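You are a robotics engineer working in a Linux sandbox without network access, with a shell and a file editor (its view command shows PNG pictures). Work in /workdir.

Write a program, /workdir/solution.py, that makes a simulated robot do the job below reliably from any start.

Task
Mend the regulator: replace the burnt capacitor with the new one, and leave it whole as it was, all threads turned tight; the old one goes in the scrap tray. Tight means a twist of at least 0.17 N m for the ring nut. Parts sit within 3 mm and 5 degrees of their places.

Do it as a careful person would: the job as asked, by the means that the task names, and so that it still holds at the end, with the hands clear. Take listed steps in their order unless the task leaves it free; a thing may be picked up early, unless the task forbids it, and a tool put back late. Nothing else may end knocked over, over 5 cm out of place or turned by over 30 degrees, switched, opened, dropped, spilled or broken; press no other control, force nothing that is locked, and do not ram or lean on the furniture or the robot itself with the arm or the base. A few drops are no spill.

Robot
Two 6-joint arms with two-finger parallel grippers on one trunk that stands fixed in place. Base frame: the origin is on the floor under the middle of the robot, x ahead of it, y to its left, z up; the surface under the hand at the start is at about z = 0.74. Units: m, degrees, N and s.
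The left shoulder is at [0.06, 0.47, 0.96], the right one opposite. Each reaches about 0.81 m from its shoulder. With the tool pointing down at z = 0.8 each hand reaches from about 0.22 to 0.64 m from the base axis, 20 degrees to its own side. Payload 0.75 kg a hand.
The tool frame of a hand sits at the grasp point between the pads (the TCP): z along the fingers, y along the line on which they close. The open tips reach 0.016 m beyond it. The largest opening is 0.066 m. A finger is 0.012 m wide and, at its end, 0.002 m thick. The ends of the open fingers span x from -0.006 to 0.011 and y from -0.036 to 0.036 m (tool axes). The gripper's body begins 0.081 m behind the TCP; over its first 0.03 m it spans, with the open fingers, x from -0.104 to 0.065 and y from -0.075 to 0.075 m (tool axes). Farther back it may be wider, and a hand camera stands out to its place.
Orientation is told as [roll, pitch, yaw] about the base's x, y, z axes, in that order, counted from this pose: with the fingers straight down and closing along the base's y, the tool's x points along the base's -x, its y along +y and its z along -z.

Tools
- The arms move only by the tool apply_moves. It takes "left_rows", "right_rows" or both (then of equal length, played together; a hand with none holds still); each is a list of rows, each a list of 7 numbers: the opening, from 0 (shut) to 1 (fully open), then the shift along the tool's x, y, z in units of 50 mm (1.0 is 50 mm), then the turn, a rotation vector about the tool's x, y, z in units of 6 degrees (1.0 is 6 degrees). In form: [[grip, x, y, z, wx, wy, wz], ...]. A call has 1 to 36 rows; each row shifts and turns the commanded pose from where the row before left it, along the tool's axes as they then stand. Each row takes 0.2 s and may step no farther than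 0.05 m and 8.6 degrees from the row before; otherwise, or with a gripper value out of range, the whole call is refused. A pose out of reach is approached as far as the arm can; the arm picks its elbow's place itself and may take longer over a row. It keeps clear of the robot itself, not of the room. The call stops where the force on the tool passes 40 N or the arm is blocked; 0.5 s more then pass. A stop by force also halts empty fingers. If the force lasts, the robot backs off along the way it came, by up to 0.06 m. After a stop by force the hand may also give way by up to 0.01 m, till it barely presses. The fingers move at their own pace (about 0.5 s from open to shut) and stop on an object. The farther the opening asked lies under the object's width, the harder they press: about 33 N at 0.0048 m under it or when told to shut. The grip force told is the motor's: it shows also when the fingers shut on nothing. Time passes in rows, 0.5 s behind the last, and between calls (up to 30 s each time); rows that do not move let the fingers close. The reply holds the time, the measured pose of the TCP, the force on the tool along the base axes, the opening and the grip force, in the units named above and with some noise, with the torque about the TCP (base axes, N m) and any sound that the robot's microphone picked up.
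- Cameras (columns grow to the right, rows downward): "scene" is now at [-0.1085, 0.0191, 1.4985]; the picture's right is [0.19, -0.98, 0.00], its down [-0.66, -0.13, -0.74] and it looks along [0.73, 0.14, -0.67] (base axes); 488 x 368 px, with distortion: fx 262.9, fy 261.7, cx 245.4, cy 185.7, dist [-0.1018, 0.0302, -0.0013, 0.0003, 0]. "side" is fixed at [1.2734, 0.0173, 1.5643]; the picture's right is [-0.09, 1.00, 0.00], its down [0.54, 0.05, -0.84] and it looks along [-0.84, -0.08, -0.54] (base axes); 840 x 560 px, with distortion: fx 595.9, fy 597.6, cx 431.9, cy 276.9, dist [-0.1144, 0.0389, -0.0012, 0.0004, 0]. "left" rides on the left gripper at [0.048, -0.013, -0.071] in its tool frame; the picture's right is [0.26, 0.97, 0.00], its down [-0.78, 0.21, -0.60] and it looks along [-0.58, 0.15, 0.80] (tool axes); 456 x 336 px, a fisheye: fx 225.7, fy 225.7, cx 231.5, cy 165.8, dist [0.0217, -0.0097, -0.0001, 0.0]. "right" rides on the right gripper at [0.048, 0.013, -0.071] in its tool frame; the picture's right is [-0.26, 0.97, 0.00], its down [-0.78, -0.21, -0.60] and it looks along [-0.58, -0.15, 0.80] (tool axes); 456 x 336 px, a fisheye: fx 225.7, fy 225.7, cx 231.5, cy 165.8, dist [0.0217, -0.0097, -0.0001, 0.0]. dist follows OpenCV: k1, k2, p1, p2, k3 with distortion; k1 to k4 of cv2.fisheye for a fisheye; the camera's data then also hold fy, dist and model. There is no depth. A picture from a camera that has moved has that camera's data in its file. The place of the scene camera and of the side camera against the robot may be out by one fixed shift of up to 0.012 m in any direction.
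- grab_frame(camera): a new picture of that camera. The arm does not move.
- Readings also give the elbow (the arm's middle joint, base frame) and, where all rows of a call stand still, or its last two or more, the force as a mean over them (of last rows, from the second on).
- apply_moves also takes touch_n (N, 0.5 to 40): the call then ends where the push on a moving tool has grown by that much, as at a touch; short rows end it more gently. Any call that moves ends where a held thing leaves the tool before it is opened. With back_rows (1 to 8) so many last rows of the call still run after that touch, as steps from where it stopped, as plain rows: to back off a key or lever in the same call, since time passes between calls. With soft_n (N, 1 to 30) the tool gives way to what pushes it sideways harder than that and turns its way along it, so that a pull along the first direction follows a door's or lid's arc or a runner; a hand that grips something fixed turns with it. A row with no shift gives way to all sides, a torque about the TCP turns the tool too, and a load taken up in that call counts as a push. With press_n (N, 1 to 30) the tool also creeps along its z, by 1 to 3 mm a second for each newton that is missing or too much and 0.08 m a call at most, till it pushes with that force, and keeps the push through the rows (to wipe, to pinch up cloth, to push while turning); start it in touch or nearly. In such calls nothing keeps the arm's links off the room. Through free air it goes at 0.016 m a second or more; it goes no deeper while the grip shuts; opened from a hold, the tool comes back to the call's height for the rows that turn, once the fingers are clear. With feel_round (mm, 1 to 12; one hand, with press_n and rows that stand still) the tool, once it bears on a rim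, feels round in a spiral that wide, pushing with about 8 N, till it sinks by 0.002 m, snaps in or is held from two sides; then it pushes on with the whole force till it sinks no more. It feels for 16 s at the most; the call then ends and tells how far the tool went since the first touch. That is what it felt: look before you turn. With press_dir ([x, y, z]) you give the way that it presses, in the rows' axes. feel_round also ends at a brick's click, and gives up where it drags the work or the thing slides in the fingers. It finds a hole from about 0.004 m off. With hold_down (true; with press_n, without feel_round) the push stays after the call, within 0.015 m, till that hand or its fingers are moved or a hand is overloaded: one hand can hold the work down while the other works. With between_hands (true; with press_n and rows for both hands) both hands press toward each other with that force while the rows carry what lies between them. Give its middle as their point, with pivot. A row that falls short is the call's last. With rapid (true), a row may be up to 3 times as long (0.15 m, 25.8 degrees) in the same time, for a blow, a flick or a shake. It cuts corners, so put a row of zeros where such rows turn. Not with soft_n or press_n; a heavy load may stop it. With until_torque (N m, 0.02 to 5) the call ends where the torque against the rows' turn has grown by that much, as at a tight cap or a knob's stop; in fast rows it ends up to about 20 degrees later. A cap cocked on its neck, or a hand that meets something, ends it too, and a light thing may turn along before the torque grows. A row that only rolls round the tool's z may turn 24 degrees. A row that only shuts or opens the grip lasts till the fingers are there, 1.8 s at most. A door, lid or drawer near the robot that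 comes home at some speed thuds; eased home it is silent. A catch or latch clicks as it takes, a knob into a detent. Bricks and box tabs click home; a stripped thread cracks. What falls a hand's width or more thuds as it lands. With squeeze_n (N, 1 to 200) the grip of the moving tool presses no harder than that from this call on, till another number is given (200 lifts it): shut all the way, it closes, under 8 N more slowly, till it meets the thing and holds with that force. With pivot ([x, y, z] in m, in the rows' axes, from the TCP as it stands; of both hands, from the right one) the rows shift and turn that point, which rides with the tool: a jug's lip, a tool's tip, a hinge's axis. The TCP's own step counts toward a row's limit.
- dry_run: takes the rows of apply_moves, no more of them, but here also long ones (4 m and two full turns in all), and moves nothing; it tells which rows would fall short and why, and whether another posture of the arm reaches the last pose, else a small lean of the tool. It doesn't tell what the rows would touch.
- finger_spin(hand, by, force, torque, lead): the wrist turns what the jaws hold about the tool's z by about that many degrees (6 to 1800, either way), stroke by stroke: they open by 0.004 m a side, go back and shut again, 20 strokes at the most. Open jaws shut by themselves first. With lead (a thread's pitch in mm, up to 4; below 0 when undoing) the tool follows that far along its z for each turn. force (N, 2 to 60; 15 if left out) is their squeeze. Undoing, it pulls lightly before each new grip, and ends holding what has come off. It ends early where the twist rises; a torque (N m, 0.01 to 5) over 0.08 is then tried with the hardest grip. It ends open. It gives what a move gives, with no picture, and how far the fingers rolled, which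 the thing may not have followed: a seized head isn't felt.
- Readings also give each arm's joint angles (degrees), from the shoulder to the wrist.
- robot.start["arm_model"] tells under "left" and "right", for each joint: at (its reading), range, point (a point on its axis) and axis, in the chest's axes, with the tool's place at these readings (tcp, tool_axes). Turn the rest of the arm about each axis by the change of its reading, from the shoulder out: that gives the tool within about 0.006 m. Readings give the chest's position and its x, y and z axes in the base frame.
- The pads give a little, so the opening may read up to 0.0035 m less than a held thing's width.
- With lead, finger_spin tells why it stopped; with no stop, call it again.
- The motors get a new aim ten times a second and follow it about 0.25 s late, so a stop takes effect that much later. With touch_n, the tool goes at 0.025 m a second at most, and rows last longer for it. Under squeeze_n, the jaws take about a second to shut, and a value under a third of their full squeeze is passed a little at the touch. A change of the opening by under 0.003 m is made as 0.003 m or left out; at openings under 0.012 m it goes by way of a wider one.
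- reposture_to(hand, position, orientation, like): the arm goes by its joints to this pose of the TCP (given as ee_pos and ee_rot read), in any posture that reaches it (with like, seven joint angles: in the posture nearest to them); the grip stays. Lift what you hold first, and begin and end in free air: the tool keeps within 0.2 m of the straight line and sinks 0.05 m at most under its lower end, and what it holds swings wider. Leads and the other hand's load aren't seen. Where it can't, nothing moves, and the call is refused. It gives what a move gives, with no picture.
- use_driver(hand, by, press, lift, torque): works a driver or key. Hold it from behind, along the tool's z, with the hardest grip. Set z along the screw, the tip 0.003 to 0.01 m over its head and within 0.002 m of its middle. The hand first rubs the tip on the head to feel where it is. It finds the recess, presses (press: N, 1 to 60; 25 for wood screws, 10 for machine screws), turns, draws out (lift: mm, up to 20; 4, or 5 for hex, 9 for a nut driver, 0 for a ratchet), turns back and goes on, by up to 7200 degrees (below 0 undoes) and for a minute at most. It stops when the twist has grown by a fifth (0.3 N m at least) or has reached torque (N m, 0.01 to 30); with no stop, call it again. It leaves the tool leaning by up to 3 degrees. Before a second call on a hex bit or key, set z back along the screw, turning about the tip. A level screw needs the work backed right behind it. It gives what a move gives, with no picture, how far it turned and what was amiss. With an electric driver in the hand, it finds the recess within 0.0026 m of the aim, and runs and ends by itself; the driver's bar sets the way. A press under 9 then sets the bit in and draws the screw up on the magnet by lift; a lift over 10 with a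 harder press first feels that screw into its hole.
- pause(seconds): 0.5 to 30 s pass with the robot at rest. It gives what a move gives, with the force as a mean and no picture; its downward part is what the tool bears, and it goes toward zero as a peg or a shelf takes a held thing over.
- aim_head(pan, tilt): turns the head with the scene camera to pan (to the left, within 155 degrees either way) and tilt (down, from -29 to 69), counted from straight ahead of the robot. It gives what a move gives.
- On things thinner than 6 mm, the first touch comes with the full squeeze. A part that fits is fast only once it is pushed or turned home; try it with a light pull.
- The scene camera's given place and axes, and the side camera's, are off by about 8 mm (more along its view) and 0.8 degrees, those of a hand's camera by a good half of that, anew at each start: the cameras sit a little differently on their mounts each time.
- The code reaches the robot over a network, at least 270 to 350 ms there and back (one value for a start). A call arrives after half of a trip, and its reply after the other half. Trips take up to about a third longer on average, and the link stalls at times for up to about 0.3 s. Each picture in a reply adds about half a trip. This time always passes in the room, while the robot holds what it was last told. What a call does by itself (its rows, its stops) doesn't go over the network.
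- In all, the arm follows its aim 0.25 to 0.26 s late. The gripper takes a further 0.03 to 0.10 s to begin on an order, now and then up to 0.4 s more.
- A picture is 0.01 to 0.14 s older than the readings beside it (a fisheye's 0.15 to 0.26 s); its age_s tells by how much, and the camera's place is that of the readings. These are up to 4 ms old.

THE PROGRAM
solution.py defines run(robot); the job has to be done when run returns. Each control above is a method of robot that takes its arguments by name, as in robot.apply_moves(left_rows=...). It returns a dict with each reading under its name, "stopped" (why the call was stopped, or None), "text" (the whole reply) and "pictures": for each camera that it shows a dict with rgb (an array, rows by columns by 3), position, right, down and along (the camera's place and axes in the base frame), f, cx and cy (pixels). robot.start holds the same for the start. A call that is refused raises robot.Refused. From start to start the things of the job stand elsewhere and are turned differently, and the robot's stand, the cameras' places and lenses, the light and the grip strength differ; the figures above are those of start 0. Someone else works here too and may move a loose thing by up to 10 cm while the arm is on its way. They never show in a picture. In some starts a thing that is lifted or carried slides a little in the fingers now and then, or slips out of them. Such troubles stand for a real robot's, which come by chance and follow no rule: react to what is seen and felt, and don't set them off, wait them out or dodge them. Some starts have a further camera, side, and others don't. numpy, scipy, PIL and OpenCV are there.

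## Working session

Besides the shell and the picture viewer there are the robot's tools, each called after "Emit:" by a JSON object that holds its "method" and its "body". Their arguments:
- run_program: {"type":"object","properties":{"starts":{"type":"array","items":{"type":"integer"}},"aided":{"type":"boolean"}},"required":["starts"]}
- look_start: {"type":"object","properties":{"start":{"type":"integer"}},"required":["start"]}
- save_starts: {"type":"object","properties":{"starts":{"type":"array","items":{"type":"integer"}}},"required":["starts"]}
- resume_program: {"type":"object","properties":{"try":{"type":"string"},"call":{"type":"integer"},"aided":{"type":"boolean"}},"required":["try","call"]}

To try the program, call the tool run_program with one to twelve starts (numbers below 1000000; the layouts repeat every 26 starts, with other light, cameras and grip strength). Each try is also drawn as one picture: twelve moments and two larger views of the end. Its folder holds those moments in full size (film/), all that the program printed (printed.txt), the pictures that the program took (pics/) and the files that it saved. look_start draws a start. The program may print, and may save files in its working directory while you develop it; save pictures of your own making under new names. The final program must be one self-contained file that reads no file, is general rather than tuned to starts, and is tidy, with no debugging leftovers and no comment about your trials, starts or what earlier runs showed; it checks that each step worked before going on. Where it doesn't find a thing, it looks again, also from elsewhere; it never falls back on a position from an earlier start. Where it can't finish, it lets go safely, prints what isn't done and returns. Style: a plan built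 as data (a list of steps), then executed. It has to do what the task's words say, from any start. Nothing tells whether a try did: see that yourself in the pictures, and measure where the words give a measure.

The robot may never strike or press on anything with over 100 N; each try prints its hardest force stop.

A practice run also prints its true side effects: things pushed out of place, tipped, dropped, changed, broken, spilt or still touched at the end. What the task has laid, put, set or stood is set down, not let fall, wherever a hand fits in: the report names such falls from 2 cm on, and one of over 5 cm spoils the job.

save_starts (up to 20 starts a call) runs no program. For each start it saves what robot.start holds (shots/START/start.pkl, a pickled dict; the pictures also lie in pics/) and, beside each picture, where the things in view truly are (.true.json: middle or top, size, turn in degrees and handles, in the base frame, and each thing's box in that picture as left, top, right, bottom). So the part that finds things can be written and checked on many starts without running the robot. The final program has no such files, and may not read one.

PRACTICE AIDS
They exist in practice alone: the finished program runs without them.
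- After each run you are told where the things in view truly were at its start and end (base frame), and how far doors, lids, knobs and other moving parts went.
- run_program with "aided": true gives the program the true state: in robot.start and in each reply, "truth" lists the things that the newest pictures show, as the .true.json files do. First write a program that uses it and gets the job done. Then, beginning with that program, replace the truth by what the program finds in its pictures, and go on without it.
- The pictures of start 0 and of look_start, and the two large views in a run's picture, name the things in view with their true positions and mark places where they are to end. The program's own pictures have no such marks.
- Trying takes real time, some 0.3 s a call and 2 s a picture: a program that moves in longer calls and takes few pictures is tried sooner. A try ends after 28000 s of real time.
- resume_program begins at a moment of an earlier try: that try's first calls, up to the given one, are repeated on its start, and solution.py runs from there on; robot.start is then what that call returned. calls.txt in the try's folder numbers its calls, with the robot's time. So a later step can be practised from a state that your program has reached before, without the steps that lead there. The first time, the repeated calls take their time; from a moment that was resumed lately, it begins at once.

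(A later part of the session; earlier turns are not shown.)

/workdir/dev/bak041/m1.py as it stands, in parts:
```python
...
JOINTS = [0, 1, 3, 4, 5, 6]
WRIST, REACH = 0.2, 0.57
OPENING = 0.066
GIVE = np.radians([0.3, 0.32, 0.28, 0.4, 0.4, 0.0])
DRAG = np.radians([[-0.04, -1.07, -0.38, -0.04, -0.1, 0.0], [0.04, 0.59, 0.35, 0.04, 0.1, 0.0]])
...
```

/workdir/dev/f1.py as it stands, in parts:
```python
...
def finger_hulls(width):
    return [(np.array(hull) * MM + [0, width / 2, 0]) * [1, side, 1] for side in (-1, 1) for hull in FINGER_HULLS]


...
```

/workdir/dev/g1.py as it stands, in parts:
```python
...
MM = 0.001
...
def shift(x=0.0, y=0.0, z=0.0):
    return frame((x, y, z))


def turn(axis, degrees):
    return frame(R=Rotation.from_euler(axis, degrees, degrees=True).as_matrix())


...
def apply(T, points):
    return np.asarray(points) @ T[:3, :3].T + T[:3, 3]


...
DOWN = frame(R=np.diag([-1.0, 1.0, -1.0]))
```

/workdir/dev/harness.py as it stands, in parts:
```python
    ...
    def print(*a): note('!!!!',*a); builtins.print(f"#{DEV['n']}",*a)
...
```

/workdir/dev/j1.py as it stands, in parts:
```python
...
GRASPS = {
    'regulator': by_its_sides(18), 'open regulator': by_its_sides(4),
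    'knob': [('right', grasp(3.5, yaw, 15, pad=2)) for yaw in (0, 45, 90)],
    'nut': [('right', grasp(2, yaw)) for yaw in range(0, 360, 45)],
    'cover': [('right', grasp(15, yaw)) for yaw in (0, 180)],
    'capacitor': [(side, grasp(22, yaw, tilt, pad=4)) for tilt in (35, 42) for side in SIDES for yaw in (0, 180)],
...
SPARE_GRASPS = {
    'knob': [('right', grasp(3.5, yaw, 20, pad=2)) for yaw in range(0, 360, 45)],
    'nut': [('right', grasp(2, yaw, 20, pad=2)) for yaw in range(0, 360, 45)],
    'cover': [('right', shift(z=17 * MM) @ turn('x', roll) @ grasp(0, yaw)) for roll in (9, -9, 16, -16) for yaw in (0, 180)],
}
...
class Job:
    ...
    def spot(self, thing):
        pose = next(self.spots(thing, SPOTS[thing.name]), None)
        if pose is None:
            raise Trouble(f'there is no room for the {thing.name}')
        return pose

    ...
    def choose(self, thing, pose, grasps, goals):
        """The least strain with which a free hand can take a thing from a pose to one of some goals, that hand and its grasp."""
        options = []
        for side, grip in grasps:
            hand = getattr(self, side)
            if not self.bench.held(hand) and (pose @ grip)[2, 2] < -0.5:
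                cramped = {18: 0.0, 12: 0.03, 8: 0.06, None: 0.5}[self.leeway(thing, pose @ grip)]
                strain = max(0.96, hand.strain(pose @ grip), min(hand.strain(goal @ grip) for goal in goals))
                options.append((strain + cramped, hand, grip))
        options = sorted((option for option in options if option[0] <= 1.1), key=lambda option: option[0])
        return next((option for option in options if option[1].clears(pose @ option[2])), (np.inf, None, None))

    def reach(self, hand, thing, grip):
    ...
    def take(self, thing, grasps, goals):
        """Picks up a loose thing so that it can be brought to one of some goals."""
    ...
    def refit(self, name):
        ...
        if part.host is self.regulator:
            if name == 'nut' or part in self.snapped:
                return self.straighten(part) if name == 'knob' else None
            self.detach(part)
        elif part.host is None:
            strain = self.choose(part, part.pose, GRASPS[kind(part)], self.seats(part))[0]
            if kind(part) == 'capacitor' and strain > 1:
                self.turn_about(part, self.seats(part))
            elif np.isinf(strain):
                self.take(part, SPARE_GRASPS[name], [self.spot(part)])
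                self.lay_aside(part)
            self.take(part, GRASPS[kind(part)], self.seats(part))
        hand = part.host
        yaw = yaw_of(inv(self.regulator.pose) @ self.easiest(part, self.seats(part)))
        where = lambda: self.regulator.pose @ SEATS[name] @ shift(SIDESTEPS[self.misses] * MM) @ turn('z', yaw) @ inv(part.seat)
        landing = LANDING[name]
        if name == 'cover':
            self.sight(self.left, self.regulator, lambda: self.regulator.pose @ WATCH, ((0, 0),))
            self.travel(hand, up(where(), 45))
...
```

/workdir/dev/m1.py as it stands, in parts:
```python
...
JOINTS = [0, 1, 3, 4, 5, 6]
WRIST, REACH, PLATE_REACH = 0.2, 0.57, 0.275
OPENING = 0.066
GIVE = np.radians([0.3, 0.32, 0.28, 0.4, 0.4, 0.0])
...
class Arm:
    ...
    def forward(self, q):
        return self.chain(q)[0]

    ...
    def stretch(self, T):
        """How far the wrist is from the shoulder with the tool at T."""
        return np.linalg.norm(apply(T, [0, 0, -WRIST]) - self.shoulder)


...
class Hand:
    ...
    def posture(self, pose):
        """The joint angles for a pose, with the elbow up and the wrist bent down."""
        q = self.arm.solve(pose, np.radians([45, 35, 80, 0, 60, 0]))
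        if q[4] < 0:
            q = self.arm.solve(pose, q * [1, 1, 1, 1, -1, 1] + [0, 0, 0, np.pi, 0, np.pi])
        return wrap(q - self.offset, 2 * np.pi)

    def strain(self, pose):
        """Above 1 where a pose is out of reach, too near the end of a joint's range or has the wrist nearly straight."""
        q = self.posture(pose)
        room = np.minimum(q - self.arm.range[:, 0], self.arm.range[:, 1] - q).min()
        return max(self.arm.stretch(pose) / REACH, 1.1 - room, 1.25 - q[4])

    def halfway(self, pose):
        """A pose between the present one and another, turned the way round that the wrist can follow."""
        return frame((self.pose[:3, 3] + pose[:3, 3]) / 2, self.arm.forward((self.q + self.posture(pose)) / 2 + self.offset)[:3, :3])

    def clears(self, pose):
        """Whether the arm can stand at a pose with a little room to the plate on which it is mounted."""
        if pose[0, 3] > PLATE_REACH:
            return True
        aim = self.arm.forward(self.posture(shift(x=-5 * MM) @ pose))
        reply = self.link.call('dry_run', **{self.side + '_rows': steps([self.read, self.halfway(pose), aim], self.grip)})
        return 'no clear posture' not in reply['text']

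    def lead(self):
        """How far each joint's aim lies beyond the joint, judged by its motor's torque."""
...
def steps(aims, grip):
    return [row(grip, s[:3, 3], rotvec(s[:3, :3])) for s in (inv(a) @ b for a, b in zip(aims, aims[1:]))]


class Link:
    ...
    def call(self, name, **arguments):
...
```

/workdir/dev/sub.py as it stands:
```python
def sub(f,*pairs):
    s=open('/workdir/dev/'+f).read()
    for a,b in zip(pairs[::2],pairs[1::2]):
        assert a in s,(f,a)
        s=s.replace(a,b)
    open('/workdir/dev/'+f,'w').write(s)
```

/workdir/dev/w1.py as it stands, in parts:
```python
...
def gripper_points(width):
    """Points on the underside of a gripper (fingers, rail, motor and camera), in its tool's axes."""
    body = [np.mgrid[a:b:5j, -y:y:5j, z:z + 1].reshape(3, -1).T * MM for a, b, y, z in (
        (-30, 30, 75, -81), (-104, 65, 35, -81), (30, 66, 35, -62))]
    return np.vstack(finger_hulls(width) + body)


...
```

```bash
cd /workdir; ls runs | tail -8; grep -h -i "reach" runs/046_*/dbg.txt | cut -c1-420 | head -20; cat dev/x5.py
```

```text
045_start4
045_start6
046_start0
046_start1
046_start2
046_start3
046_start4
046_start6
#255 dry_ru t=None   ['every row is in reach']
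#256 dry_ru t=None   ['every row is in reach']
#292 dry_ru t=None   ["right hand would fall short: row 2 (row 2: the arm would meet the robot's body; short by 0.014 m and 1.0 degrees; no clear posture reaches the last pose from here; it does with the tool turned by [-1.0, 15.0, 1.0] degrees about the base axes)"]
#293 dry_ru t=None   ["right hand would fall short: row 2 (row 2: the arm would meet the robot's body; short by 0.013 m and 4.0 degrees; no clear posture reaches the last pose from here; it does with the tool turned by [-11.0, 10.0, 0.0] degrees about the base axes)"]
#294 dry_ru t=None   ['every row is in reach']
#295 dry_ru t=None   ["right hand would fall short: row 2 (row 2: the arm would meet the robot's body; short by 0.014 m and 1.0 degrees; no clear posture reaches the last pose from here; it does with the tool turned by [-1.0, 15.0, 1.0] degrees about the base axes)"]
#296 dry_ru t=None   ["right hand would fall short: row 2 (row 2: the arm would meet the robot's body; short by 0.013 m and 4.0 degrees; no clear posture reaches the last pose from here; it does with the tool turned by [-11.0, 10.0, 0.0] degrees about the base axes)"]
#297 dry_ru t=None   ['every row is in reach']
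#302 apply_ t=540.9 R6 [ 239.2 -193.9  763.6][ 0.2 -0.1 -0.3] F[1.2 0.9 4.2] T[-29  15  -4] w43.0 g0   ["right hand out of reach, approached as far as the arm can: row 4 (row 4: the arm would meet the robot's body; short by 0.004 m and 0.0 degrees)"]
#303 apply_ t=542.1 R4 [ 240.1 -195.3  762.2][ 0.2 -0.1 -0.3] F[1.4 2.  4.5] T[-30  17   0] w43.0 g0   ["right hand out of reach, approached as far as the arm can: row 2 (row 2: the arm would meet the robot's body; short by 0.008 m and 0.0 degrees)"]
#304 apply_ t=543.3 R4 [ 240.  -195.5  762. ][ 0.2 -0.1 -0.3] F[0.8 2.3 4.8] T[-27  18   0] w43.0 g0   ["right hand out of reach, approached as far as the arm can: row 2 (row 2: the arm would meet the robot's body; short by 0.004 m and 0.0 degrees)"]
#305 apply_ t=544.6 R4 [ 239.9 -195.6  761.8][ 0.2 -0.1 -0.3] F[0.6 0.7 5.4] T[-27  21  -2] w43.0 g0   ["right hand out of reach, approached as far as the arm can: row 2 (row 2: the arm would meet the robot's body; short by 0.004 m and 0.0 degrees)"]
#306 apply_ t=545.8 R4 [ 239.8 -195.8  761.7][ 0.2 -0.1 -0.3] F[0.8 0.5 5.3] T[-26  14   0] w43.0 g0   ["right hand out of reach, approached as far as the arm can: row 2 (row 2: the arm would meet the robot's body; short by 0.004 m and 0.0 degrees)"]
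#307 apply_ t=547.0 R4 [ 239.8 -195.9  761.5][ 0.2  0.  -0.3] F[0.3 1.6 3.7] T[-25  18  -2] w43.0 g0   ["right hand out of reach, approached as far as the arm can: row 2 (row 2: the arm would meet the robot's body; short by 0.004 m and 0.0 degrees)"]
#308 apply_ t=548.2 R4 [ 239.7 -196.1  761.4][ 0.2  0.  -0.3] F[0.  1.  4.4] T[-23  14  -4] w43.0 g0   ["right hand out of reach, approached as far as the arm can: row 2 (row 2: the arm would meet the robot's body; short by 0.003 m and 0.0 degrees)"]
#309 apply_ t=549.4 R4 [ 239.6 -196.2  761.3][ 0.2  0.  -0.3] F[ 0.7 -0.3  3.6] T[-17  12  -3] w43.0 g0   ["right hand out of reach, approached as far as the arm can: row 2 (row 2: the arm would meet the robot's body; short by 0.003 m and 0.0 degrees)"]
#262 dry_ru t=None   ['every row is in reach']
#263 dry_ru t=None   ['every row is in reach']
#266 apply_ t=481.3 R5 [ 229.1 -308.   807.6][ -0.1   0.  -89.9] F[0.1 1.9 4.4] T[-6 22 -8] w65.8 g0   ["right hand out of reach, approached as far as the arm can: row 3 (row 3: the arm would meet the robot's body; short by 0.014 m and 0.0 degrees)"]
#268 apply_ t=483.1 R4 [ 229.2 -308.4  807.4][ -0.1  -0.1 -89.9] F[1.8 1.4 4.1] T[ -9  23 -10] w65.8 g0   ["right hand out of reach, approached as far as the arm can: row 2 (row 2: the arm would meet the robot's body; short by 0.014 m and 0.0 degrees)"]
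def run(robot):
    job=Job(robot); h=job.right
    h.move(standing(.36,-.25,.9,-45)@DOWN)
    def ok(p):
        s=inv(h.read)@p
        r=robot.dry_run(right_rows=[row(1,s[:3,3],rotvec(s[:3,:3]))])
        return 'right hand would fall short' not in r, r.get('right hand would fall short')
    for y,z,yaw,tilt,roll in [(-.3,.772,-90,0,0),(-.1,.772,-90,0,0),(-.3,.758,-90,0,0),(-.3,.80,-90,0,0),(-.3,.83,-90,0,0),(-.3,.87,-90,0,0),(-.2,.758,0,0,0),(-.2,.758,0,15,0),(-.2,.758,0,-15,0),(-.2,.758,-45,0,0),(-.2,.758,45,0,0),(-.2,.758,180,0,0),(-.2,.758,-90,15,0),(-.2,.758,-135,15,0),(-.3,.772,-90,0,10),(-.3,.772,-90,0,20)]:
        lo,hi=.17,.31; why=None
        for _ in range(6):
            x=(lo+hi)/2; p=shift(x,y,z)@turn('y',roll)@turn('z',yaw)@turn('y',tilt)@DOWN
            o,w=ok(p)
            if o: hi=x
            else: lo=x; why=w
        p=shift(hi,y,z)@turn('y',roll)@turn('z',yaw)@turn('y',tilt)@DOWN
        P=apply(p,gripper_points(OPENING)); i=P[:,0].argmin()
        builtins.print(y,z,yaw,tilt,roll,'limit',round(hi,3),'hull',P[i]*1e3,'wrist',apply(p,[0,0,-.2])*1e3,round(h.strain(p),2),(why or '')[14:60])
```

```bash
cd /workdir/dev; cat v1.py
```

```text
# ---------------------------------------------------------------- pictures

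def features(rgb):
    """Log brightness and two log colour ratios; shadows hardly change the ratios."""
    v = np.log(np.asarray(rgb, np.float32) + 20.0)
    return np.stack([v.mean(-1), 4 * (v[..., 0] - v[..., 1]), 3 * (v[..., 1] - v[..., 2])], -1)


COLOURS = {
    'unknown': (128, 128, 128), 'table': (200, 170, 128), 'board': (150, 126, 110), 'cream': (215, 213, 185),
    'slate': (80, 84, 92), 'black': (42, 42, 44), 'brass': (175, 135, 55), 'red': (200, 52, 52),
    'green': (58, 118, 78), 'white': (225, 223, 210), 'blue': (45, 85, 160), 'steel': (150, 150, 150),
    'board edge': (110, 88, 62), 'brown': (125, 82, 58), 'polished brass': (215, 185, 90), 'gloss': (42, 42, 44),
    'hole': (105, 88, 62), 'ink': (150, 150, 135), 'red ink': (210, 160, 140),
}
GLARE = {'polished brass': (235, 232, 220), 'gloss': (130, 130, 140)}
MATERIALS = list(COLOURS)
SHADES = features([(colour, GLARE.get(name, colour)) for name, colour in COLOURS.items()])


class Picture:
    def __init__(self, data):
        self.data = data
        self.rgb = np.asarray(data['rgb'])
        self.size = self.rgb.shape[:2]
        self.smooth = cv2.GaussianBlur(self.rgb.astype(np.float32), (0, 0), 0.7)
        self.told = frame(data['position'], nearest_rotation(np.array([data[k] for k in ('right', 'down', 'along')]).T))
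        self.blocked = np.zeros(self.size, bool)
        if data['model'] == 'fisheye':
            v, u = np.indices(self.size)
            self.blocked = np.hypot(u - data['cx'], v - data['cy']) > 1.04 * data['f']

    def project(self, X):
        """Pixels of points that are given in the camera's axes."""
        d, k = self.data, self.data['dist']
        if d['model'] == 'fisheye':
            r = np.hypot(X[..., 0], X[..., 1]) + 1e-12
            th = np.arctan2(r, X[..., 2])
            t2 = np.minimum(th * th, 3.0)
            s = th * (1 + t2 * (k[0] + t2 * (k[1] + t2 * (k[2] + t2 * k[3])))) / r
            a, b = X[..., 0] * s, X[..., 1] * s
        else:
            z = np.maximum(X[..., 2], 1e-3)
            x, y = X[..., 0] / z, X[..., 1] / z
            r2 = np.minimum(x * x + y * y, 4.0)
            s = 1 + r2 * (k[0] + r2 * (k[1] + r2 * k[4]))
            a = x * s + 2 * k[2] * x * y + k[3] * (r2 + 2 * x * x)
            b = y * s + k[2] * (r2 + 2 * y * y) + 2 * k[3] * x * y
        return np.stack([d['f'] * a + d['cx'], d['fy'] * b + d['cy']], -1)

    def open_at(self, uv):
        """Which pixels lie inside the picture and clear of the fingers."""
        u, v = np.round(uv[..., 0]).astype(int), np.round(uv[..., 1]).astype(int)
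        inside = (u > 2) & (u < self.size[1] - 3) & (v > 2) & (v < self.size[0] - 3)
        return inside & ~self.blocked[np.where(inside, v, 0), np.where(inside, u, 0)]

    def hiding(self, hulls):
        """This picture with the convex hulls of some sets of points (in the camera's axes) blocked out."""
        mask, t = np.zeros(self.size, np.uint8), np.linspace(0, 1, 6)[:, None, None, None]
        for corners in hulls:
            points = (corners[None, :, None] * t + corners[None, None, :] * (1 - t)).reshape(-1, 3)
            points = points[points[:, 2] > 0.005]
            if len(points):
                cv2.fillConvexPoly(mask, cv2.convexHull(np.round(self.project(points)).astype(np.int32)), 1)
        pic = copy.copy(self)
        pic.blocked = self.blocked | (cv2.dilate(mask, np.ones((5, 5), np.uint8)) > 0)
        return pic

    def sample(self, uv):
        flat = uv.reshape(-1, uv.shape[-2], 2).astype(np.float32)
        return cv2.remap(self.smooth, flat, None, cv2.INTER_LINEAR, borderMode=cv2.BORDER_REPLICATE).reshape(*uv.shape[:-1], 3)


# ---------------------------------------------------------------- shapes (sizes in mm)

def corners(lo, hi):
    return np.array(list(itertools.product(*zip(lo, hi))))


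class Box:
    """A block. Its edges are sampled every step (never, if that is 0), leaving out rounded corners."""

    def __init__(self, x, y, z, material, step=3.0, sides=None, corner=0.0):
        self.lo, self.hi = np.array([x, y, z], float).T * MM
        self.materials = np.array([MATERIALS.index(m) for m in (sides or material, sides or material, material)])
        points, along = [np.zeros((0, 3))], [np.zeros((0, 3))]
        for a in range(0 if not step else 2 if corner else 3):
            lo, hi = self.lo[a] + corner * MM, self.hi[a] - corner * MM
            n = max(1, int((hi - lo) / (step * MM)))
            for i in (self.lo, self.hi):
                for j in (self.lo, self.hi):
                    p = np.empty((n, 3))
                    p[:, a] = lo + (np.arange(n) + 0.5) / n * (hi - lo)
                    p[:, (a + 1) % 3], p[:, (a + 2) % 3] = i[(a + 1) % 3], j[(a + 2) % 3]
                    points.append(p)
                    along.append(np.tile(np.eye(3)[a], (n, 1)))
        self.points, self.along = np.vstack(points), np.vstack(along)

    def edges(self, eye):
        return self.points, self.along

    def hit(self, eye, rays):
        rays = np.where(abs(rays) < 1e-9, 1e-9, rays)
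        a, b = (self.lo - eye) / rays, (self.hi - eye) / rays
        near = np.minimum(a, b)
        t = near.max(1)
        return np.where((t < np.maximum(a, b).min(1)) & (t > 0), t, np.inf), near.argmax(1)


class Drum:
    """An upright cylinder."""

    def __init__(self, radius, z, material, step=1.5, x=0.0, sides=None):
        self.centre, self.radius, self.z = np.array([x, 0.0]) * MM, radius * MM, np.array(z, float) * MM
        self.materials, self.step = np.array([MATERIALS.index(m) for m in (sides or material, sides or material, material)]), step

    def edges(self, eye):
        if not self.step:
            return np.zeros((0, 3)), np.zeros((0, 3))
        n = max(8, int(2 * np.pi * self.radius / (self.step * MM)))
        m = max(1, int((self.z[1] - self.z[0]) / (self.step * MM)))
        ring = np.arange(n) * 2 * np.pi / n
        d = eye[:2] - self.centre
        side = np.arctan2(d[1], d[0]) + np.array([-1, 1]) * np.arccos(min(1.0, self.radius / (np.hypot(*d) + 1e-9)))
        a = np.r_[ring, ring, np.repeat(side, m)]
        z = np.r_[np.repeat(self.z, n), np.tile(self.z[0] + (np.arange(m) + 0.5) / m * (self.z[1] - self.z[0]), 2)]
        along = np.c_[-np.sin(a), np.cos(a), 0 * a]
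        along[2 * n:] = UP
        return np.c_[self.centre + self.radius * np.c_[np.cos(a), np.sin(a)], z], along

    def hit(self, eye, rays):
        o = eye[:2] - self.centre
        a, b = (rays[:, :2] ** 2).sum(1) + 1e-12, rays[:, :2] @ o
        disc = b * b - a * (o @ o - self.radius ** 2)
        root = np.sqrt(np.maximum(disc, 0))
        caps = (self.z - eye[2]) / np.where(abs(rays[:, 2:]) < 1e-9, 1e-9, rays[:, 2:])
        wall = (-b - root) / a
        t = np.maximum(wall, caps.min(1))
        inside = (disc > 0) & (t < np.minimum((-b + root) / a, caps.max(1))) & (t > 0)
        return np.where(inside, t, np.inf), np.where(wall == t, 0, 2)


class Placed:
    """A shape at a pose within a larger whole."""

    def __init__(self, shape, pose):
        self.shape, self.pose, self.back, self.materials = shape, pose, inv(pose), shape.materials

    def edges(self, eye):
        points, along = self.shape.edges(apply(self.back, eye))
        return apply(self.pose, points), along @ self.pose[:3, :3].T

    def hit(self, eye, rays):
        return self.shape.hit(apply(self.back, eye), rays @ self.pose[:3, :3])


def cast(scene, eye, rays):
    """Range, material and a face number of what each ray meets first. A scene is a list of (shapes, pose)."""
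    depth, material, face = np.full(len(rays), np.inf), np.zeros(len(rays), int), np.zeros(len(rays), int)
    for shapes, pose in scene:
        o, r = apply(inv(pose), eye), rays @ pose[:3, :3]
        for shape in shapes:
            t, f = shape.hit(o, r)
            nearer = t < depth
            depth[nearer], material[nearer], face[nearer] = t[nearer], shape.materials[f[nearer]], f[nearer]
    return depth, material, face


# ---------------------------------------------------------------- finding things by their edges

def outline(pic, camera, shapes, pose, scene, clip=True):
    """The edge points of some shapes that the camera should see, in the shapes' axes, with the way that
    they run and the change of colour across them, without and with glare (zero where it isn't known)."""
    eye = camera[:3, 3]
    parts = [s.edges(apply(inv(pose), eye)) for s in shapes]
    P, D = np.vstack([p for p, _ in parts]), np.vstack([d for _, d in parts])
    if clip:
        keep = pic.open_at(pic.project(apply(inv(camera) @ pose, P)))
        P, D = P[keep], D[keep]
    if not len(P):
        return P, D, np.zeros((0, 2, 3))
    rays = apply(pose, P) - eye
    dist = np.linalg.norm(rays, axis=1)
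    rays = unit(rays)
    across = np.cross(rays, D @ pose[:3, :3].T)
    n, wide = len(P), 1.2 / pic.data['f'] * unit(across)
    depth, material, face = (v.reshape(3, n) for v in cast(scene, eye, np.vstack([rays + wide, rays - wide, rays])))
    jump = abs(np.minimum(depth[0], 9) - np.minimum(depth[1], 9)) > 0.03 * dist
    step = (material[0] != material[1]) | (face[0] != face[1]) | jump
    keep = (depth[2] > dist - 0.7 * MM) & step & (np.linalg.norm(across, axis=1) > 0.15) & (depth[:2].min(0) > 0.9 * dist)
    change = (SHADES[material[0]] - SHADES[material[1]]) * (material[:2] > 0).all(0)[:, None, None]
    return P[keep], D[keep], change[keep]


def image_edges(pic, T, P, D):
    """Pixels, tangents and normals of edge points under the pose T (shapes in the camera's axes)."""
    X = apply(T, P)
    uv = pic.project(X)
    tangent = unit(pic.project(X + 1e-4 * D @ T[:3, :3].T) - uv)
    return uv, tangent, np.c_[-tangent[:, 1], tangent[:, 0]]


def likeness(step, change):
    """How much a measured colour step looks like the edge that is expected: 0 to 1."""
    step, size = step[..., None, :], np.linalg.norm(change, axis=-1)
    along = (step * unit(change)).sum(-1)
    cosine = along / (np.linalg.norm(step, axis=-1) + 1e-6)
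    known = np.tanh(np.maximum(along, 0) / (0.1 + 0.25 * size)) * np.clip(cosine / 0.6, 0, 1)
    return np.where(size > 0, known, 0.5 * np.tanh(abs(step[..., 0]) / 0.12)).max(-1)


def match_edges(pic, uv, tangent, normal, change, reach):
    """For each point, the best edge within reach along its normal: its place in the picture and its likeness."""
    s = np.arange(-2 * reach - 4, 2 * reach + 5) / 2
    line = uv[:, None] + s[None, :, None] * normal[:, None]
    colour = sum(pic.sample(line + k * tangent[:, None]) for k in (-1.3, 0, 1.3)) / 3
    shade = features(colour)
    like = likeness(shade[:, 8:] - shade[:, :-8], change[:, None]) * pic.open_at(line[:, 4:-4])
    strength = np.linalg.norm(colour[:, 4:-2] - colour[:, 2:-4], axis=-1)
    mid, s, rows = strength[:, 1:-1], s[4:-4], np.arange(len(uv))
    like = like * ((mid >= strength[:, 2:]) & (mid > strength[:, :-2]))
    i = (like * np.sqrt(mid / (mid.max(1, keepdims=True) + 1e-6)) * np.exp(-0.5 * (s / reach) ** 2)).argmax(1)
    a, b, c = (strength[rows, i + k] for k in range(3))
    offset = s[i] + 0.5 * np.clip(0.5 * (a - c) / np.minimum(a - 2 * b + c, -1e-9), -1, 1)
    return uv + offset[:, None] * normal, like[rows, i]


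def agreement(pic, camera, shapes, pose, scene):
    """How well the picture bears out some shapes at a pose (0 to 1).
    Edges of every direction have to agree, so that a thing that has slid along its length scores low."""
    P, D, change = outline(pic, camera, shapes, pose, scene)
    if len(P) < 12:
        return 0.0
    uv, tangent, normal = image_edges(pic, inv(camera) @ pose, P, D)
    target, like = match_edges(pic, uv, tangent, normal, change, 2)
    hit = like * np.exp(-0.5 * ((target - uv) ** 2).sum(1) / 1.2 ** 2)
    glare = (pic.sample(uv[:, None] + [[-2], [2]] * normal[:, None])[..., 1] > 232).all(1)
    best = np.maximum(hit, np.where(glare, 0.25, np.where(change[:, 0].any(1), 1.0, 0.5)))
    angles = np.arange(12) * np.pi / 12
    share = (normal @ [np.cos(angles), np.sin(angles)]) ** 4 + 0.02
    return float((hit.sum() / best.sum() + (hit @ share / (best @ share)).min()) / 2)


class Fit:
    """One rigid thing in a fit: its shapes, its pose, and where it was believed to be."""

    def __init__(self, shapes, pose):
        self.shapes, self.pose, self.prior = shapes, pose, pose


def refine(pic, tool, mount, things, cov, backdrop, reaches):
    """Moves the tool (a Fit that carries the camera at mount) and the things till their edges lie on the picture's.
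    Takes the covariance of their poses, and gives what is left of it."""
    fits, weight = [tool] + things, np.linalg.inv(cov)
    for reach in reaches:
        scene = [(t.shapes, t.pose) for t in things] + backdrop
        found = []
        for t in things:
            P, D, change = outline(pic, tool.pose @ mount, t.shapes, t.pose, scene)
            if len(P):
                uv, tangent, normal = image_edges(pic, inv(tool.pose @ mount) @ t.pose, P, D)
                found.append((t, P, normal, *match_edges(pic, uv, tangent, normal, change, reach)))
        for _ in range(3):
            A, b = weight.copy(), weight @ np.concatenate([between(f.pose, f.prior) for f in fits])
            view = inv(tool.pose @ mount)
            for t, P, normal, target, like in found:
                W = apply(t.pose, P)
                uv = pic.project(apply(view, W))
                miss = ((target - uv) * normal).sum(1)
                g = np.stack([((pic.project(apply(view, W + 1e-5 * e)) - uv) * normal).sum(1) / 1e-5 for e in np.eye(3)], 1)
                J, k = np.zeros((len(P), len(b))), 6 * fits.index(t)
                J[:, :6] = -np.c_[g, np.cross(W - tool.pose[:3, 3], g)]
                J[:, k:k + 6] = np.c_[g, np.cross(W - t.pose[:3, 3], g)]
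                w = like ** 2 / (1 + (miss / (0.3 * reach)) ** 2) / (0.75 * reach) ** 2
                A += J.T @ (J * w[:, None])
                b += J.T @ (w * miss)
            cov = np.linalg.inv(A)
            for f, d in zip(fits, (cov @ b).reshape(-1, 6)):
                f.pose = nudged(f.pose, d)
    return cov


def scan(pic, camera, shapes, around, radius, swing, backdrop, allowed, count=4):
    """Scores and likeliest poses of a thing at allowed places within a radius and a swing of yaw (degrees) of a pose."""
    eye, view = camera[:3, 3], inv(camera)
    far = np.linalg.norm(around[:3, 3] - eye)
    size = max(np.linalg.norm(s.edges(eye)[0][:, :2], axis=1).max(initial=0) for s in shapes)
    pixels = np.clip(0.3 * size * pic.data['f'] / far, 1.5, 3.5)
    fine, shade = pixels * far / pic.data['f'], features(cv2.GaussianBlur(pic.smooth, (0, 0), 0.3 * pixels))
    n = int(np.ceil(min(radius, 0.15 * far) / fine))
    square = lambda k: np.mgrid[-k:k + 1, -k:k + 1].reshape(2, -1).T
    offsets, tile = fine * square(n), fine * (2 * n + 1)
    turns = int(np.radians(swing) * size / fine)
    found = []
    for centre in tile * square(int(round(radius / tile))):
        moves = centre + offsets
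        moves = moves[(np.linalg.norm(moves, axis=1) <= radius) & allowed(around[:3, 3] + moves @ np.eye(2, 3))]
        outlined = None
        for yaw in np.linspace(-swing, swing, 2 * turns + 3)[1:-1] if len(moves) else []:
            pose = nudged(around, np.r_[centre, 0, 0, 0, np.radians(yaw)])
            if outlined is None or yaw > outlined + 25:
                edges = outline(pic, camera, shapes, pose, [(shapes, pose)] + backdrop, clip=False)
                known = np.flatnonzero(edges[2][:, 0].any(1))
                P, D, change = (e[known[::len(known) // 70 + 1]] for e in edges)
                outlined = yaw
            if len(P) < 12:
                continue
            normal = 0.7 * pixels * image_edges(pic, view @ pose, P, D)[2]
            uv = pic.project((apply(view @ pose, P) + ((moves - centre) @ view[:3, :2].T)[:, None]).astype(np.float32))
            sides = [cv2.remap(shade, (uv + k * normal).astype(np.float32), None, cv2.INTER_NEAREST) for k in (1, -1)]
            score = np.where(pic.open_at(uv), likeness(sides[0] - sides[1], change), 0.2).mean(1)
            found += [(score[i], nudged(pose, np.r_[moves[i] - centre, 0, 0, 0, 0])) for i in np.argsort(score)[-2:]]
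    best = []
    for score, pose in sorted(found, key=lambda f: -f[0])[:200]:
        if len(best) < count and all(gap(pose, b)[0] > 2.5 * fine for _, b in best):
            best.append((score, pose))
    return best
```

```bash
cd /workdir; ls -d runs/04[3-5]*; cat runs/043*/printed.txt runs/044*/printed.txt 2>/dev/null | cut -c1-200 | head -50
```

```text
runs/043_start5
runs/044_start5
runs/045_start0
runs/045_start1
runs/045_start2
runs/045_start3
runs/045_start4
runs/045_start6
every row is in reach {'stopped': None, 'every row is in reach': '', 'truth': [{'name': 'regulator cover', 'centre': [0.492, 0.165, 0.79], 'size': [0.12, 0.058, 0.031], 'yaw': -90.0, 'tilt': 0, 'foot_
right hand would fall short: row 1 (row 1: the arm would meet the robot's body; short by 0.024 m and 6.0 degrees; no clear posture reaches the last pose from here; it does with the tool turned by [0.0
-0.3 0.772 -90 0 0 limit 0.236 hull [ 160.6 -330.   853. ] wrist [ 235.6 -300.   972. ] 0.81 the arm would meet the robot's body; short by 
-0.1 0.772 -90 0 0 limit 0.236 hull [ 160.6 -130.   853. ] wrist [ 235.6 -100.   972. ] 0.74 the arm would meet the robot's body; short by 
-0.3 0.758 -90 0 0 limit 0.251 hull [ 175.9 -330.   839. ] wrist [ 250.9 -300.   958. ] 0.84 the arm would meet the robot's body; short by 
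-0.3 0.8 -90 0 0 limit 0.231 hull [ 156.2 -330.   881. ] wrist [ 231.2 -300.  1000. ] 0.69 the arm would meet the robot's body; short by 
-0.3 0.83 -90 0 0 limit 0.218 hull [ 143.1 -330.   911. ] wrist [ 218.1 -300.  1030. ] 0.57 the arm would meet the robot's body; short by 
-0.3 0.87 -90 0 0 limit 0.172 hull [  97.2 -330.   951. ] wrist [ 172.2 -300.  1070. ] 0.6 
-0.2 0.758 0 0 0 limit 0.233 hull [ 167.4 -235.   820. ] wrist [ 233.4 -200.   958. ] 0.71 the arm would meet the robot's body; short by 
-0.2 0.758 0 15 0 limit 0.19 hull [ 142. -235.  835.] wrist [ 241.5 -200.   951.2] 0.57 the arm would meet the robot's body; short by 
-0.2 0.758 0 -15 0 limit 0.26 hull [ 175.9 -235.   819.4] wrist [ 207.9 -200.   951.2] 0.83 the arm would meet the robot's body; short by 
-0.2 0.758 -45 0 0 limit 0.238 hull [ 163.6 -231.8  839. ] wrist [ 237.8 -200.   958. ] 0.71 the arm would meet the robot's body; short by 
-0.2 0.758 45 0 0 limit 0.238 hull [ 163.6 -168.2  839. ] wrist [ 237.8 -200.   958. ] 0.71 the arm would meet the robot's body; short by 
-0.2 0.758 180 0 0 limit 0.31 hull [ 206. -165.  839.] wrist [ 310. -200.  958.] 0.65 joint 6 at its end (1 is at the shoulder); sho
-0.2 0.758 -90 15 0 limit 0.251 hull [ 175.9 -249.9  828.5] wrist [ 250.9 -251.8  951.2] 0.95 the arm would meet the robot's body; short by 
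-0.2 0.758 -135 15 0 limit 0.31 hull [ 199.4 -261.1  809.3] wrist [ 273.4 -236.6  951.2] 1.1 joint 6 at its end (1 is at the shoulder); sho
-0.3 0.772 -90 0 10 limit 0.225 hull [ 164.9 -330.   864.8] wrist [ 259.4 -300.   969. ] 0.65 the arm would meet the robot's body; short by 
-0.3 0.772 -90 0 20 limit 0.216 hull [ 173.1 -284.   819.5] wrist [ 284.3 -300.   959.9] 0.49 the arm would meet the robot's body; short by 
```

```bash
cd /workdir; grep -h "out of reach" runs/04[256]_*/dbg.txt | grep apply_ | awk '{print}' | sed -E 's/ F\[.*(short by [0-9.]+ m).*/ \1/' | awk '{k=$0; sub(/^#[0-9]+ apply_ t=[0-9.]+ [LR][0-9]+/,"",k); print k}' | head -150 | awk 'NR%3==0'
```

```text
 [ 220.7 -112.6  805.5][  0.1  14.8 -90.6] short by 0.011 m
 [ 221.  -112.9  802. ][  0.1  14.7 -90.6] short by 0.008 m
 [ 220.6 -113.1  801.2][  0.   14.6 -90.6] short by 0.009 m
 [ 220.  -114.6  818. ][  0.1  15.1 -90.3] short by 0.012 m
 [ 221.1 -112.6  800.5][  0.3  15.  -90.5] short by 0.005 m
 [ 220.4 -111.9  792.8][ -0.1  14.9 -90.7] short by 0.008 m
 [ 221.1 -110.6  793.5][  0.   15.  -90.7] short by 0.009 m
 [ 221.7 -116.3  820.1][  0.   15.  -90.7] short by 0.008 m
 [ 221.3 -113.6  799.7][ -0.2  14.8 -90.6] short by 0.008 m
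 [ 222.5 -110.1  798.7][  0.2  15.5 -90.5] short by 0.006 m
 [ 222.6 -109.9  796.8][  0.1  15.3 -90.6] short by 0.01 m
 [ 221.3 -113.7  807.3][  0.3  15.2 -89.9] short by 0.009 m
 [ 219.9 -114.1  801.9][  0.   14.7 -89.9] short by 0.009 m
 [ 220.2 -113.6  801.9][  0.1  14.8 -89.9] short by 0.009 m
 [ 220.9 -118.2  818. ][ -0.   14.6 -91. ] short by 0.014 m
 [ 220.  -113.5  800.6][ -0.   15.  -90.6] short by 0.007 m
 [ 220.3 -113.1  800.6][ -0.   15.1 -90.6] short by 0.009 m
 [ 220.6 -112.9  796.2][ -0.   15.  -90.7] short by 0.004 m
 [ 219.1 -118.1  821.7][ -0.4  15.1 -90. ] short by 0.01 m
 [ 219.7 -116.1  801.1][ -0.5  14.9 -90. ] short by 0.008 m
 [ 219.6 -115.5  799.3][ -0.5  14.8 -90. ] short by 0.009 m
 [ 220.  -114.9  799.6][ -0.5  14.9 -90. ] short by 0.009 m
 [ 221.1 -114.7  799.6][ -0.1  14.7 -90.7] short by 0.008 m
 [ 221.4 -112.1  794.8][  0.2  15.2 -90.7] short by 0.01 m
 [ 221.9 -111.2  791.3][  0.1  15.2 -90.6] short by 0.008 m
 [ 220.5 -117.4  818. ][ -0.3  14.9 -90.5] short by 0.016 m
 [ 221.1 -113.3  801. ][  0.1  15.1 -90.4] short by 0.009 m
 [ 221.4 -112.9  799.4][  0.1  15.1 -90.4] short by 0.008 m
 [ 221.2 -112.9  797.5][  0.   15.  -90.5] short by 0.011 m
 [ 220.2 -116.4  820.4][ -0.   14.9 -89.9] short by 0.009 m
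 [ 221.2 -114.2  799.8][  0.1  14.7 -90.2] short by 0.008 m
 [ 220.9 -114.3  798.5][ -0.   14.6 -90.2] short by 0.007 m
 [ 221.3 -112.7  797.1][ -0.1  14.9 -90.6] short by 0.007 m
 [ 229.6 -316.5  807.5][ -0.2  -0.3 -89.6] short by 0.015 m
 [ 229.2 -316.8  807.2][ -0.3  -0.4 -89.6] short by 0.014 m
 [ 228.8 -317.3  806.9][ -0.3  -0.5 -89.6] short by 0.014 m
 [ 228.6 -317.5  806.7][ -0.3  -0.5 -89.6] short by 0.009 m
 [ 228.4 -317.7  806.6][ -0.4  -0.5 -89.6] short by 0.009 m
 [ 228.3 -317.8  806.5][ -0.4  -0.5 -89.6] short by 0.009 m
 [ 228.4 -318.   806.4][ -0.4  -0.5 -89.6] short by 0.009 m
 [ 229.6 -318.1  807. ][ -0.2  -0.1 -89.4] short by 0.014 m
 [ 229.5 -318.3  806.7][ -0.2  -0.1 -89.4] short by 0.014 m
 [ 229.1 -318.7  803.3][ -0.4  -0.3 -89.4] short by 0.012 m
 [ 232.7 -315.5  793.4][  0.2   0.2 -89.5] short by 0.003 m
 [ 233.  -315.4  793.5][  0.2   0.2 -89.5] short by 0.003 m
 [ 233.1 -315.2  793.5][  0.2   0.2 -89.5] short by 0.004 m
 [ 233.1 -316.7  803.5][  0.2  -0.2 -89.8] short by 0.011 m
 [ 232.4 -316.9  803.5][  0.1  -0.3 -89.7] short by 0.01 m
 [ 232.1 -317.1  803. ][  0.1  -0.3 -89.7] short by 0.01 m
 [ 231.9 -317.2  802.8][  0.1  -0.4 -89.7] short by 0.009 m
```

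```bash
cd /workdir/dev; cat > t48.py <<'EOF'
exec(open('g1.py').read()+open('v1.py').read()+open('f1.py').read()+open('m1.py').read()+open('w1.py').read())
L=[(.772,-90,0,0,.236),(.758,-90,0,0,.251),(.8,-90,0,0,.231),(.83,-90,0,0,.218),(.758,0,0,0,.233),(.758,0,15,0,.19),(.758,0,-15,0,.26),(.758,-45,0,0,.238),(.758,-90,15,0,.251),(.772,-90,0,10,.225),(.772,-90,0,20,.216)]
def pose(z,yaw,tilt,roll,x): return shift(x,-.2,z)@turn('y',roll)@turn('z',yaw)@turn('y',tilt)@DOWN
def limit(c,f):
    xs=np.arange(.15,.31,.001)
    return next(x for x in xs if f(apply(pose(*c[:4],x),gripper_points(OPENING))))
res=[]
for x0 in np.arange(.15,.19,.004):
  for z0 in np.arange(.82,.89,.005):
    f=lambda P:((P[:,0]>x0)|(P[:,2]>z0)).all()
    e=np.array([limit(c,f)-c[4] for c in L])*1e3
    res.append((np.abs(np.where(e<0,2*e,e)).sum(),x0,z0,e))
for r in sorted(res,key=lambda r:r[0])[:8]: print(np.round(r[0]),round(r[1],3),round(r[2],3),np.round(r[3]))
EOF
python t48.py
```

```text
76.0 0.174 0.85 [-4. -2.  0.  5.  7. 32. -2. 11. -2.  0.  1.]
81.0 0.174 0.855 [13. -2.  0.  5.  7. 32. -2. 11. -2.  0.  1.]
87.0 0.174 0.84 [-4. -2.  0. -8.  7. 32. -2. 11. -2.  0.  1.]
87.0 0.174 0.845 [-4. -2.  0. -8.  7. 32. -2. 11. -2.  0.  1.]
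89.0 0.174 0.86 [13. -2.  0. 13.  7. 32. -2. 11. -2.  0.  1.]
89.0 0.178 0.84 [ 0.  2.  4. -4. 11. 36.  2. 15.  2.  4.  5.]
89.0 0.178 0.845 [ 0.  2.  4. -4. 11. 36.  2. 15.  2.  4.  5.]
90.0 0.178 0.85 [ 0.  2.  4.  9. 11. 36.  2. 15.  2.  4.  5.]
```

```bash
cd /workdir/dev; cat >> t48.py <<'EOF'
print()
res=[]
for cam in ((30,66,35,-62),(30,50,25,-62),(30,55,20,-66),None):
  def gripper_points(width):
    body = [np.mgrid[a:b:5j, -y:y:5j, z:z + 1].reshape(3, -1).T * MM for a, b, y, z in [(-30, 30, 75, -81), (-104, 65, 35, -81)]+([cam] if cam else [])]
    return np.vstack(finger_hulls(width) + body)
  res=[]
  for x0 in np.arange(.17,.19,.004):
   for z0 in np.arange(.83,.87,.005):
    f=lambda P:((P[:,0]>x0)|(P[:,2]>z0)).all()
    e=np.array([limit(c,f)-c[4] for c in L])*1e3
    res.append((np.abs(np.where(e<0,3*e,e)).sum(),x0,z0,e))
  print(cam)
  for r in sorted(res,key=lambda r:r[0])[:3]: print(np.round(r[0]),round(r[1],3),round(r[2],3),np.round(r[3]))
EOF
python t48.py | tail -17
```

```text
(30, 66, 35, -62)
86.0 0.174 0.85 [-4. -2.  0.  5.  7. 32. -2. 11. -2.  0.  1.]
87.0 0.174 0.855 [13. -2.  0.  5.  7. 32. -2. 11. -2.  0.  1.]
90.0 0.178 0.85 [ 0.  2.  4.  9. 11. 36.  2. 15.  2.  4.  5.]
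(30, 50, 25, -62)
70.0 0.174 0.85 [-4. -2.  0.  5.  6. 17. -2. 11. -2.  0.  1.]
74.0 0.178 0.85 [ 0.  2.  4.  9. 10. 21.  2. 15.  2.  4.  5.]
77.0 0.178 0.84 [ 0.  2.  4. -4. 10. 21.  2. 15.  2.  4.  5.]
(30, 55, 20, -66)
74.0 0.174 0.85 [-4. -2.  0.  5.  6. 21. -2. 11. -2.  0.  1.]
78.0 0.182 0.83 [  3. -11.   0.   0.   4.   7.   6.   2.   6.   8.   9.]
78.0 0.178 0.85 [ 0.  2.  4.  9. 10. 25.  2. 15.  2.  4.  5.]
None
56.0 0.174 0.85 [-4. -2.  0.  5.  6. -1. -2. 11. -2.  0.  1.]
56.0 0.178 0.85 [ 0.  2.  4.  9. 10.  3.  2. 15.  2.  4.  5.]
59.0 0.178 0.84 [ 0.  2.  4. -4. 10.  3.  2. 15.  2.  4.  5.]
```

```bash
cd /workdir/dev; mkdir -p bak047; cp g1.py v1.py f1.py m1.py w1.py b1.py j1.py bak047/; cat > /tmp/e.py <<'EOF'
from sub import sub
sub('m1.py', "WRIST, REACH, PLATE_REACH = 0.2, 0.57, 0.275\n", "WRIST, REACH = 0.2, 0.57\nPLATE = (0.184, 0.853)  # x and z of the front edge of the plate that carries the arms, with the room that they keep to it\n",
'''        """Above 1 where a pose is out of reach, too near the end of a joint's range or has the wrist nearly straight."""
''', '''        """Above 1 where a pose is out of reach, too near the end of a joint's range or the plate, or has the wrist nearly straight."""
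''',
'''        return max(self.arm.stretch(pose) / REACH, 1.1 - room, 1.25 - q[4])
''', '''        overlap = (PLATE - apply(self.arm.forward(q), gripper_points(OPENING))[:, ::2]).min(1).max()
        return max(self.arm.stretch(pose) / REACH, 1.1 - room, 1.25 - q[4], 1 + 8 * overlap)
''',
'''    def clears(self, pose):
        """Whether the arm can stand at a pose with a little room to the plate on which it is mounted."""
        if pose[0, 3] > PLATE_REACH:
            return True
        aim = self.arm.forward(self.posture(shift(x=-5 * MM) @ pose))
        reply = self.link.call('dry_run', **{self.side + '_rows': steps([self.read, self.halfway(pose), aim], self.grip)})
        return 'no clear posture' not in reply['text']

''', '')
sub('w1.py', '''    """Points on the underside of a gripper (fingers, rail, motor and camera), in its tool's axes."""
    body = [np.mgrid[a:b:5j, -y:y:5j, z:z + 1].reshape(3, -1).T * MM for a, b, y, z in (
        (-30, 30, 75, -81), (-104, 65, 35, -81), (30, 66, 35, -62))]
''', '''    """Points on the underside of a gripper (fingers, rail, motor and camera), in its tool's axes."""
    body = [np.mgrid[a:b:5j, -y:y:5j, -81:-80].reshape(3, -1).T * MM for a, b, y in ((-30, 30, 75), (-104, 65, 35))]
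''')
sub('j1.py', '''        options = sorted((option for option in options if option[0] <= 1.1), key=lambda option: option[0])
        return next((option for option in options if option[1].clears(pose @ option[2])), (np.inf, None, None))
''', '''        return min((option for option in options if option[0] <= 1.1), key=lambda option: option[0], default=(np.inf, None, None))
''',
'''            elif np.isinf(strain):
                self.take(part, SPARE_GRASPS[name], [self.spot(part)])
''', '''            elif strain > 1.025:
                self.take(part, GRASPS[name] + SPARE_GRASPS[name], [self.spot(part)])
''')
EOF
PYTHONPATH=. python /tmp/e.py; grep -n "halfway" *1.py | cut -c1-120; cat off.py; ls ../runs/046_start1 | head -40 | tr '\n' ' '
```

```text
j1.py:98:            way = [here, hand.halfway(pose), pose]
m1.py:97:    def halfway(self, pose):
import sys; sys.path.insert(0,'/workdir/dev')
exec(''.join(open('/workdir/dev/'+f).read() for f in ('g1.py','v1.py','f1.py','m1.py','w1.py','b1.py','j1.py','harness.py')))
Bench.look,Bench.align,Bench.check_grip,Bench.picture,Bench.search,Bench.inspect=_look,_align,_grip,_picture,_search,_inspect
print=builtins.print
class FakeRobot:
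    def __init__(s,st): s.start=pickle.load(open(f'/workdir/shots/{st}/start.pkl','rb'))
class FakeLink: pass
START=pickle.load(open('/workdir/shots/0/start.pkl','rb'))
def loadk(f):
    """bench, hand, target, pic, truth as they were before that look"""
    data,side,target,a,before,hs,truth,*cov=pickle.load(open(f,'rb'))
    link=FakeLink(); link.hands=[]
    for s,(q,off,looked,w,m,*rest) in zip(('left','right'),hs):
        h=Hand.__new__(Hand); h.side=s; h.arm=Arm(START,s); h.q,h.offset,h.width,h.mount=q,off,w,m; h.read=h.arm.forward(q); h.skew=rest[0] if cov else off; h.looked=looked if cov else True; link.hands.append(h)
    b=Bench(link); H={h.side:h for h in link.hands}
    for n,(host,seat,rest) in before.items():
        b[n].host=H.get(host) or (b[host] if host else None); b[n].seat=seat
        if cov: b[n].rest=rest
        elif host is None and seat is not None: b.place(b[n],seat,2,2)
    if cov: b.cov=cov[0]
    else: b.cov[:12,:12]*=0.02
    hand=H[side]; pic=without_fingers(Picture(data),hand.mount,hand.width); b.picture=lambda h:pic
    return b,hand,b[target],pic,{n:p for n,(p,t) in tposes(truth).items() if t<3}
calls.txt ck_006_survey.pkl ck_023_bring.pkl ck_046_removeknob.pkl ck_189_removenut.pkl ck_209_removecove.pkl ck_288_trouble.pkl ck_316_trouble.pkl ck_344_trouble.pkl ck_372_trouble.pkl ck_400_trouble.pkl ck_428_trouble.pkl ck_456_trouble.pkl ck_484_trouble.pkl ck_512_trouble.pkl ck_540_refitcove.pkl dbg.txt film film.png k_008.pkl k_010.pkl k_017.pkl k_025.pkl k_032.pkl k_034.pkl k_039.pkl k_041.pkl k_049.pkl k_054.pkl k_056.pkl k_064.pkl k_089.pkl k_114.pkl k_141.pkl k_170.pkl k_182.pkl k_184.pkl k_193.pkl k_195.pkl k_202.pkl 
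```

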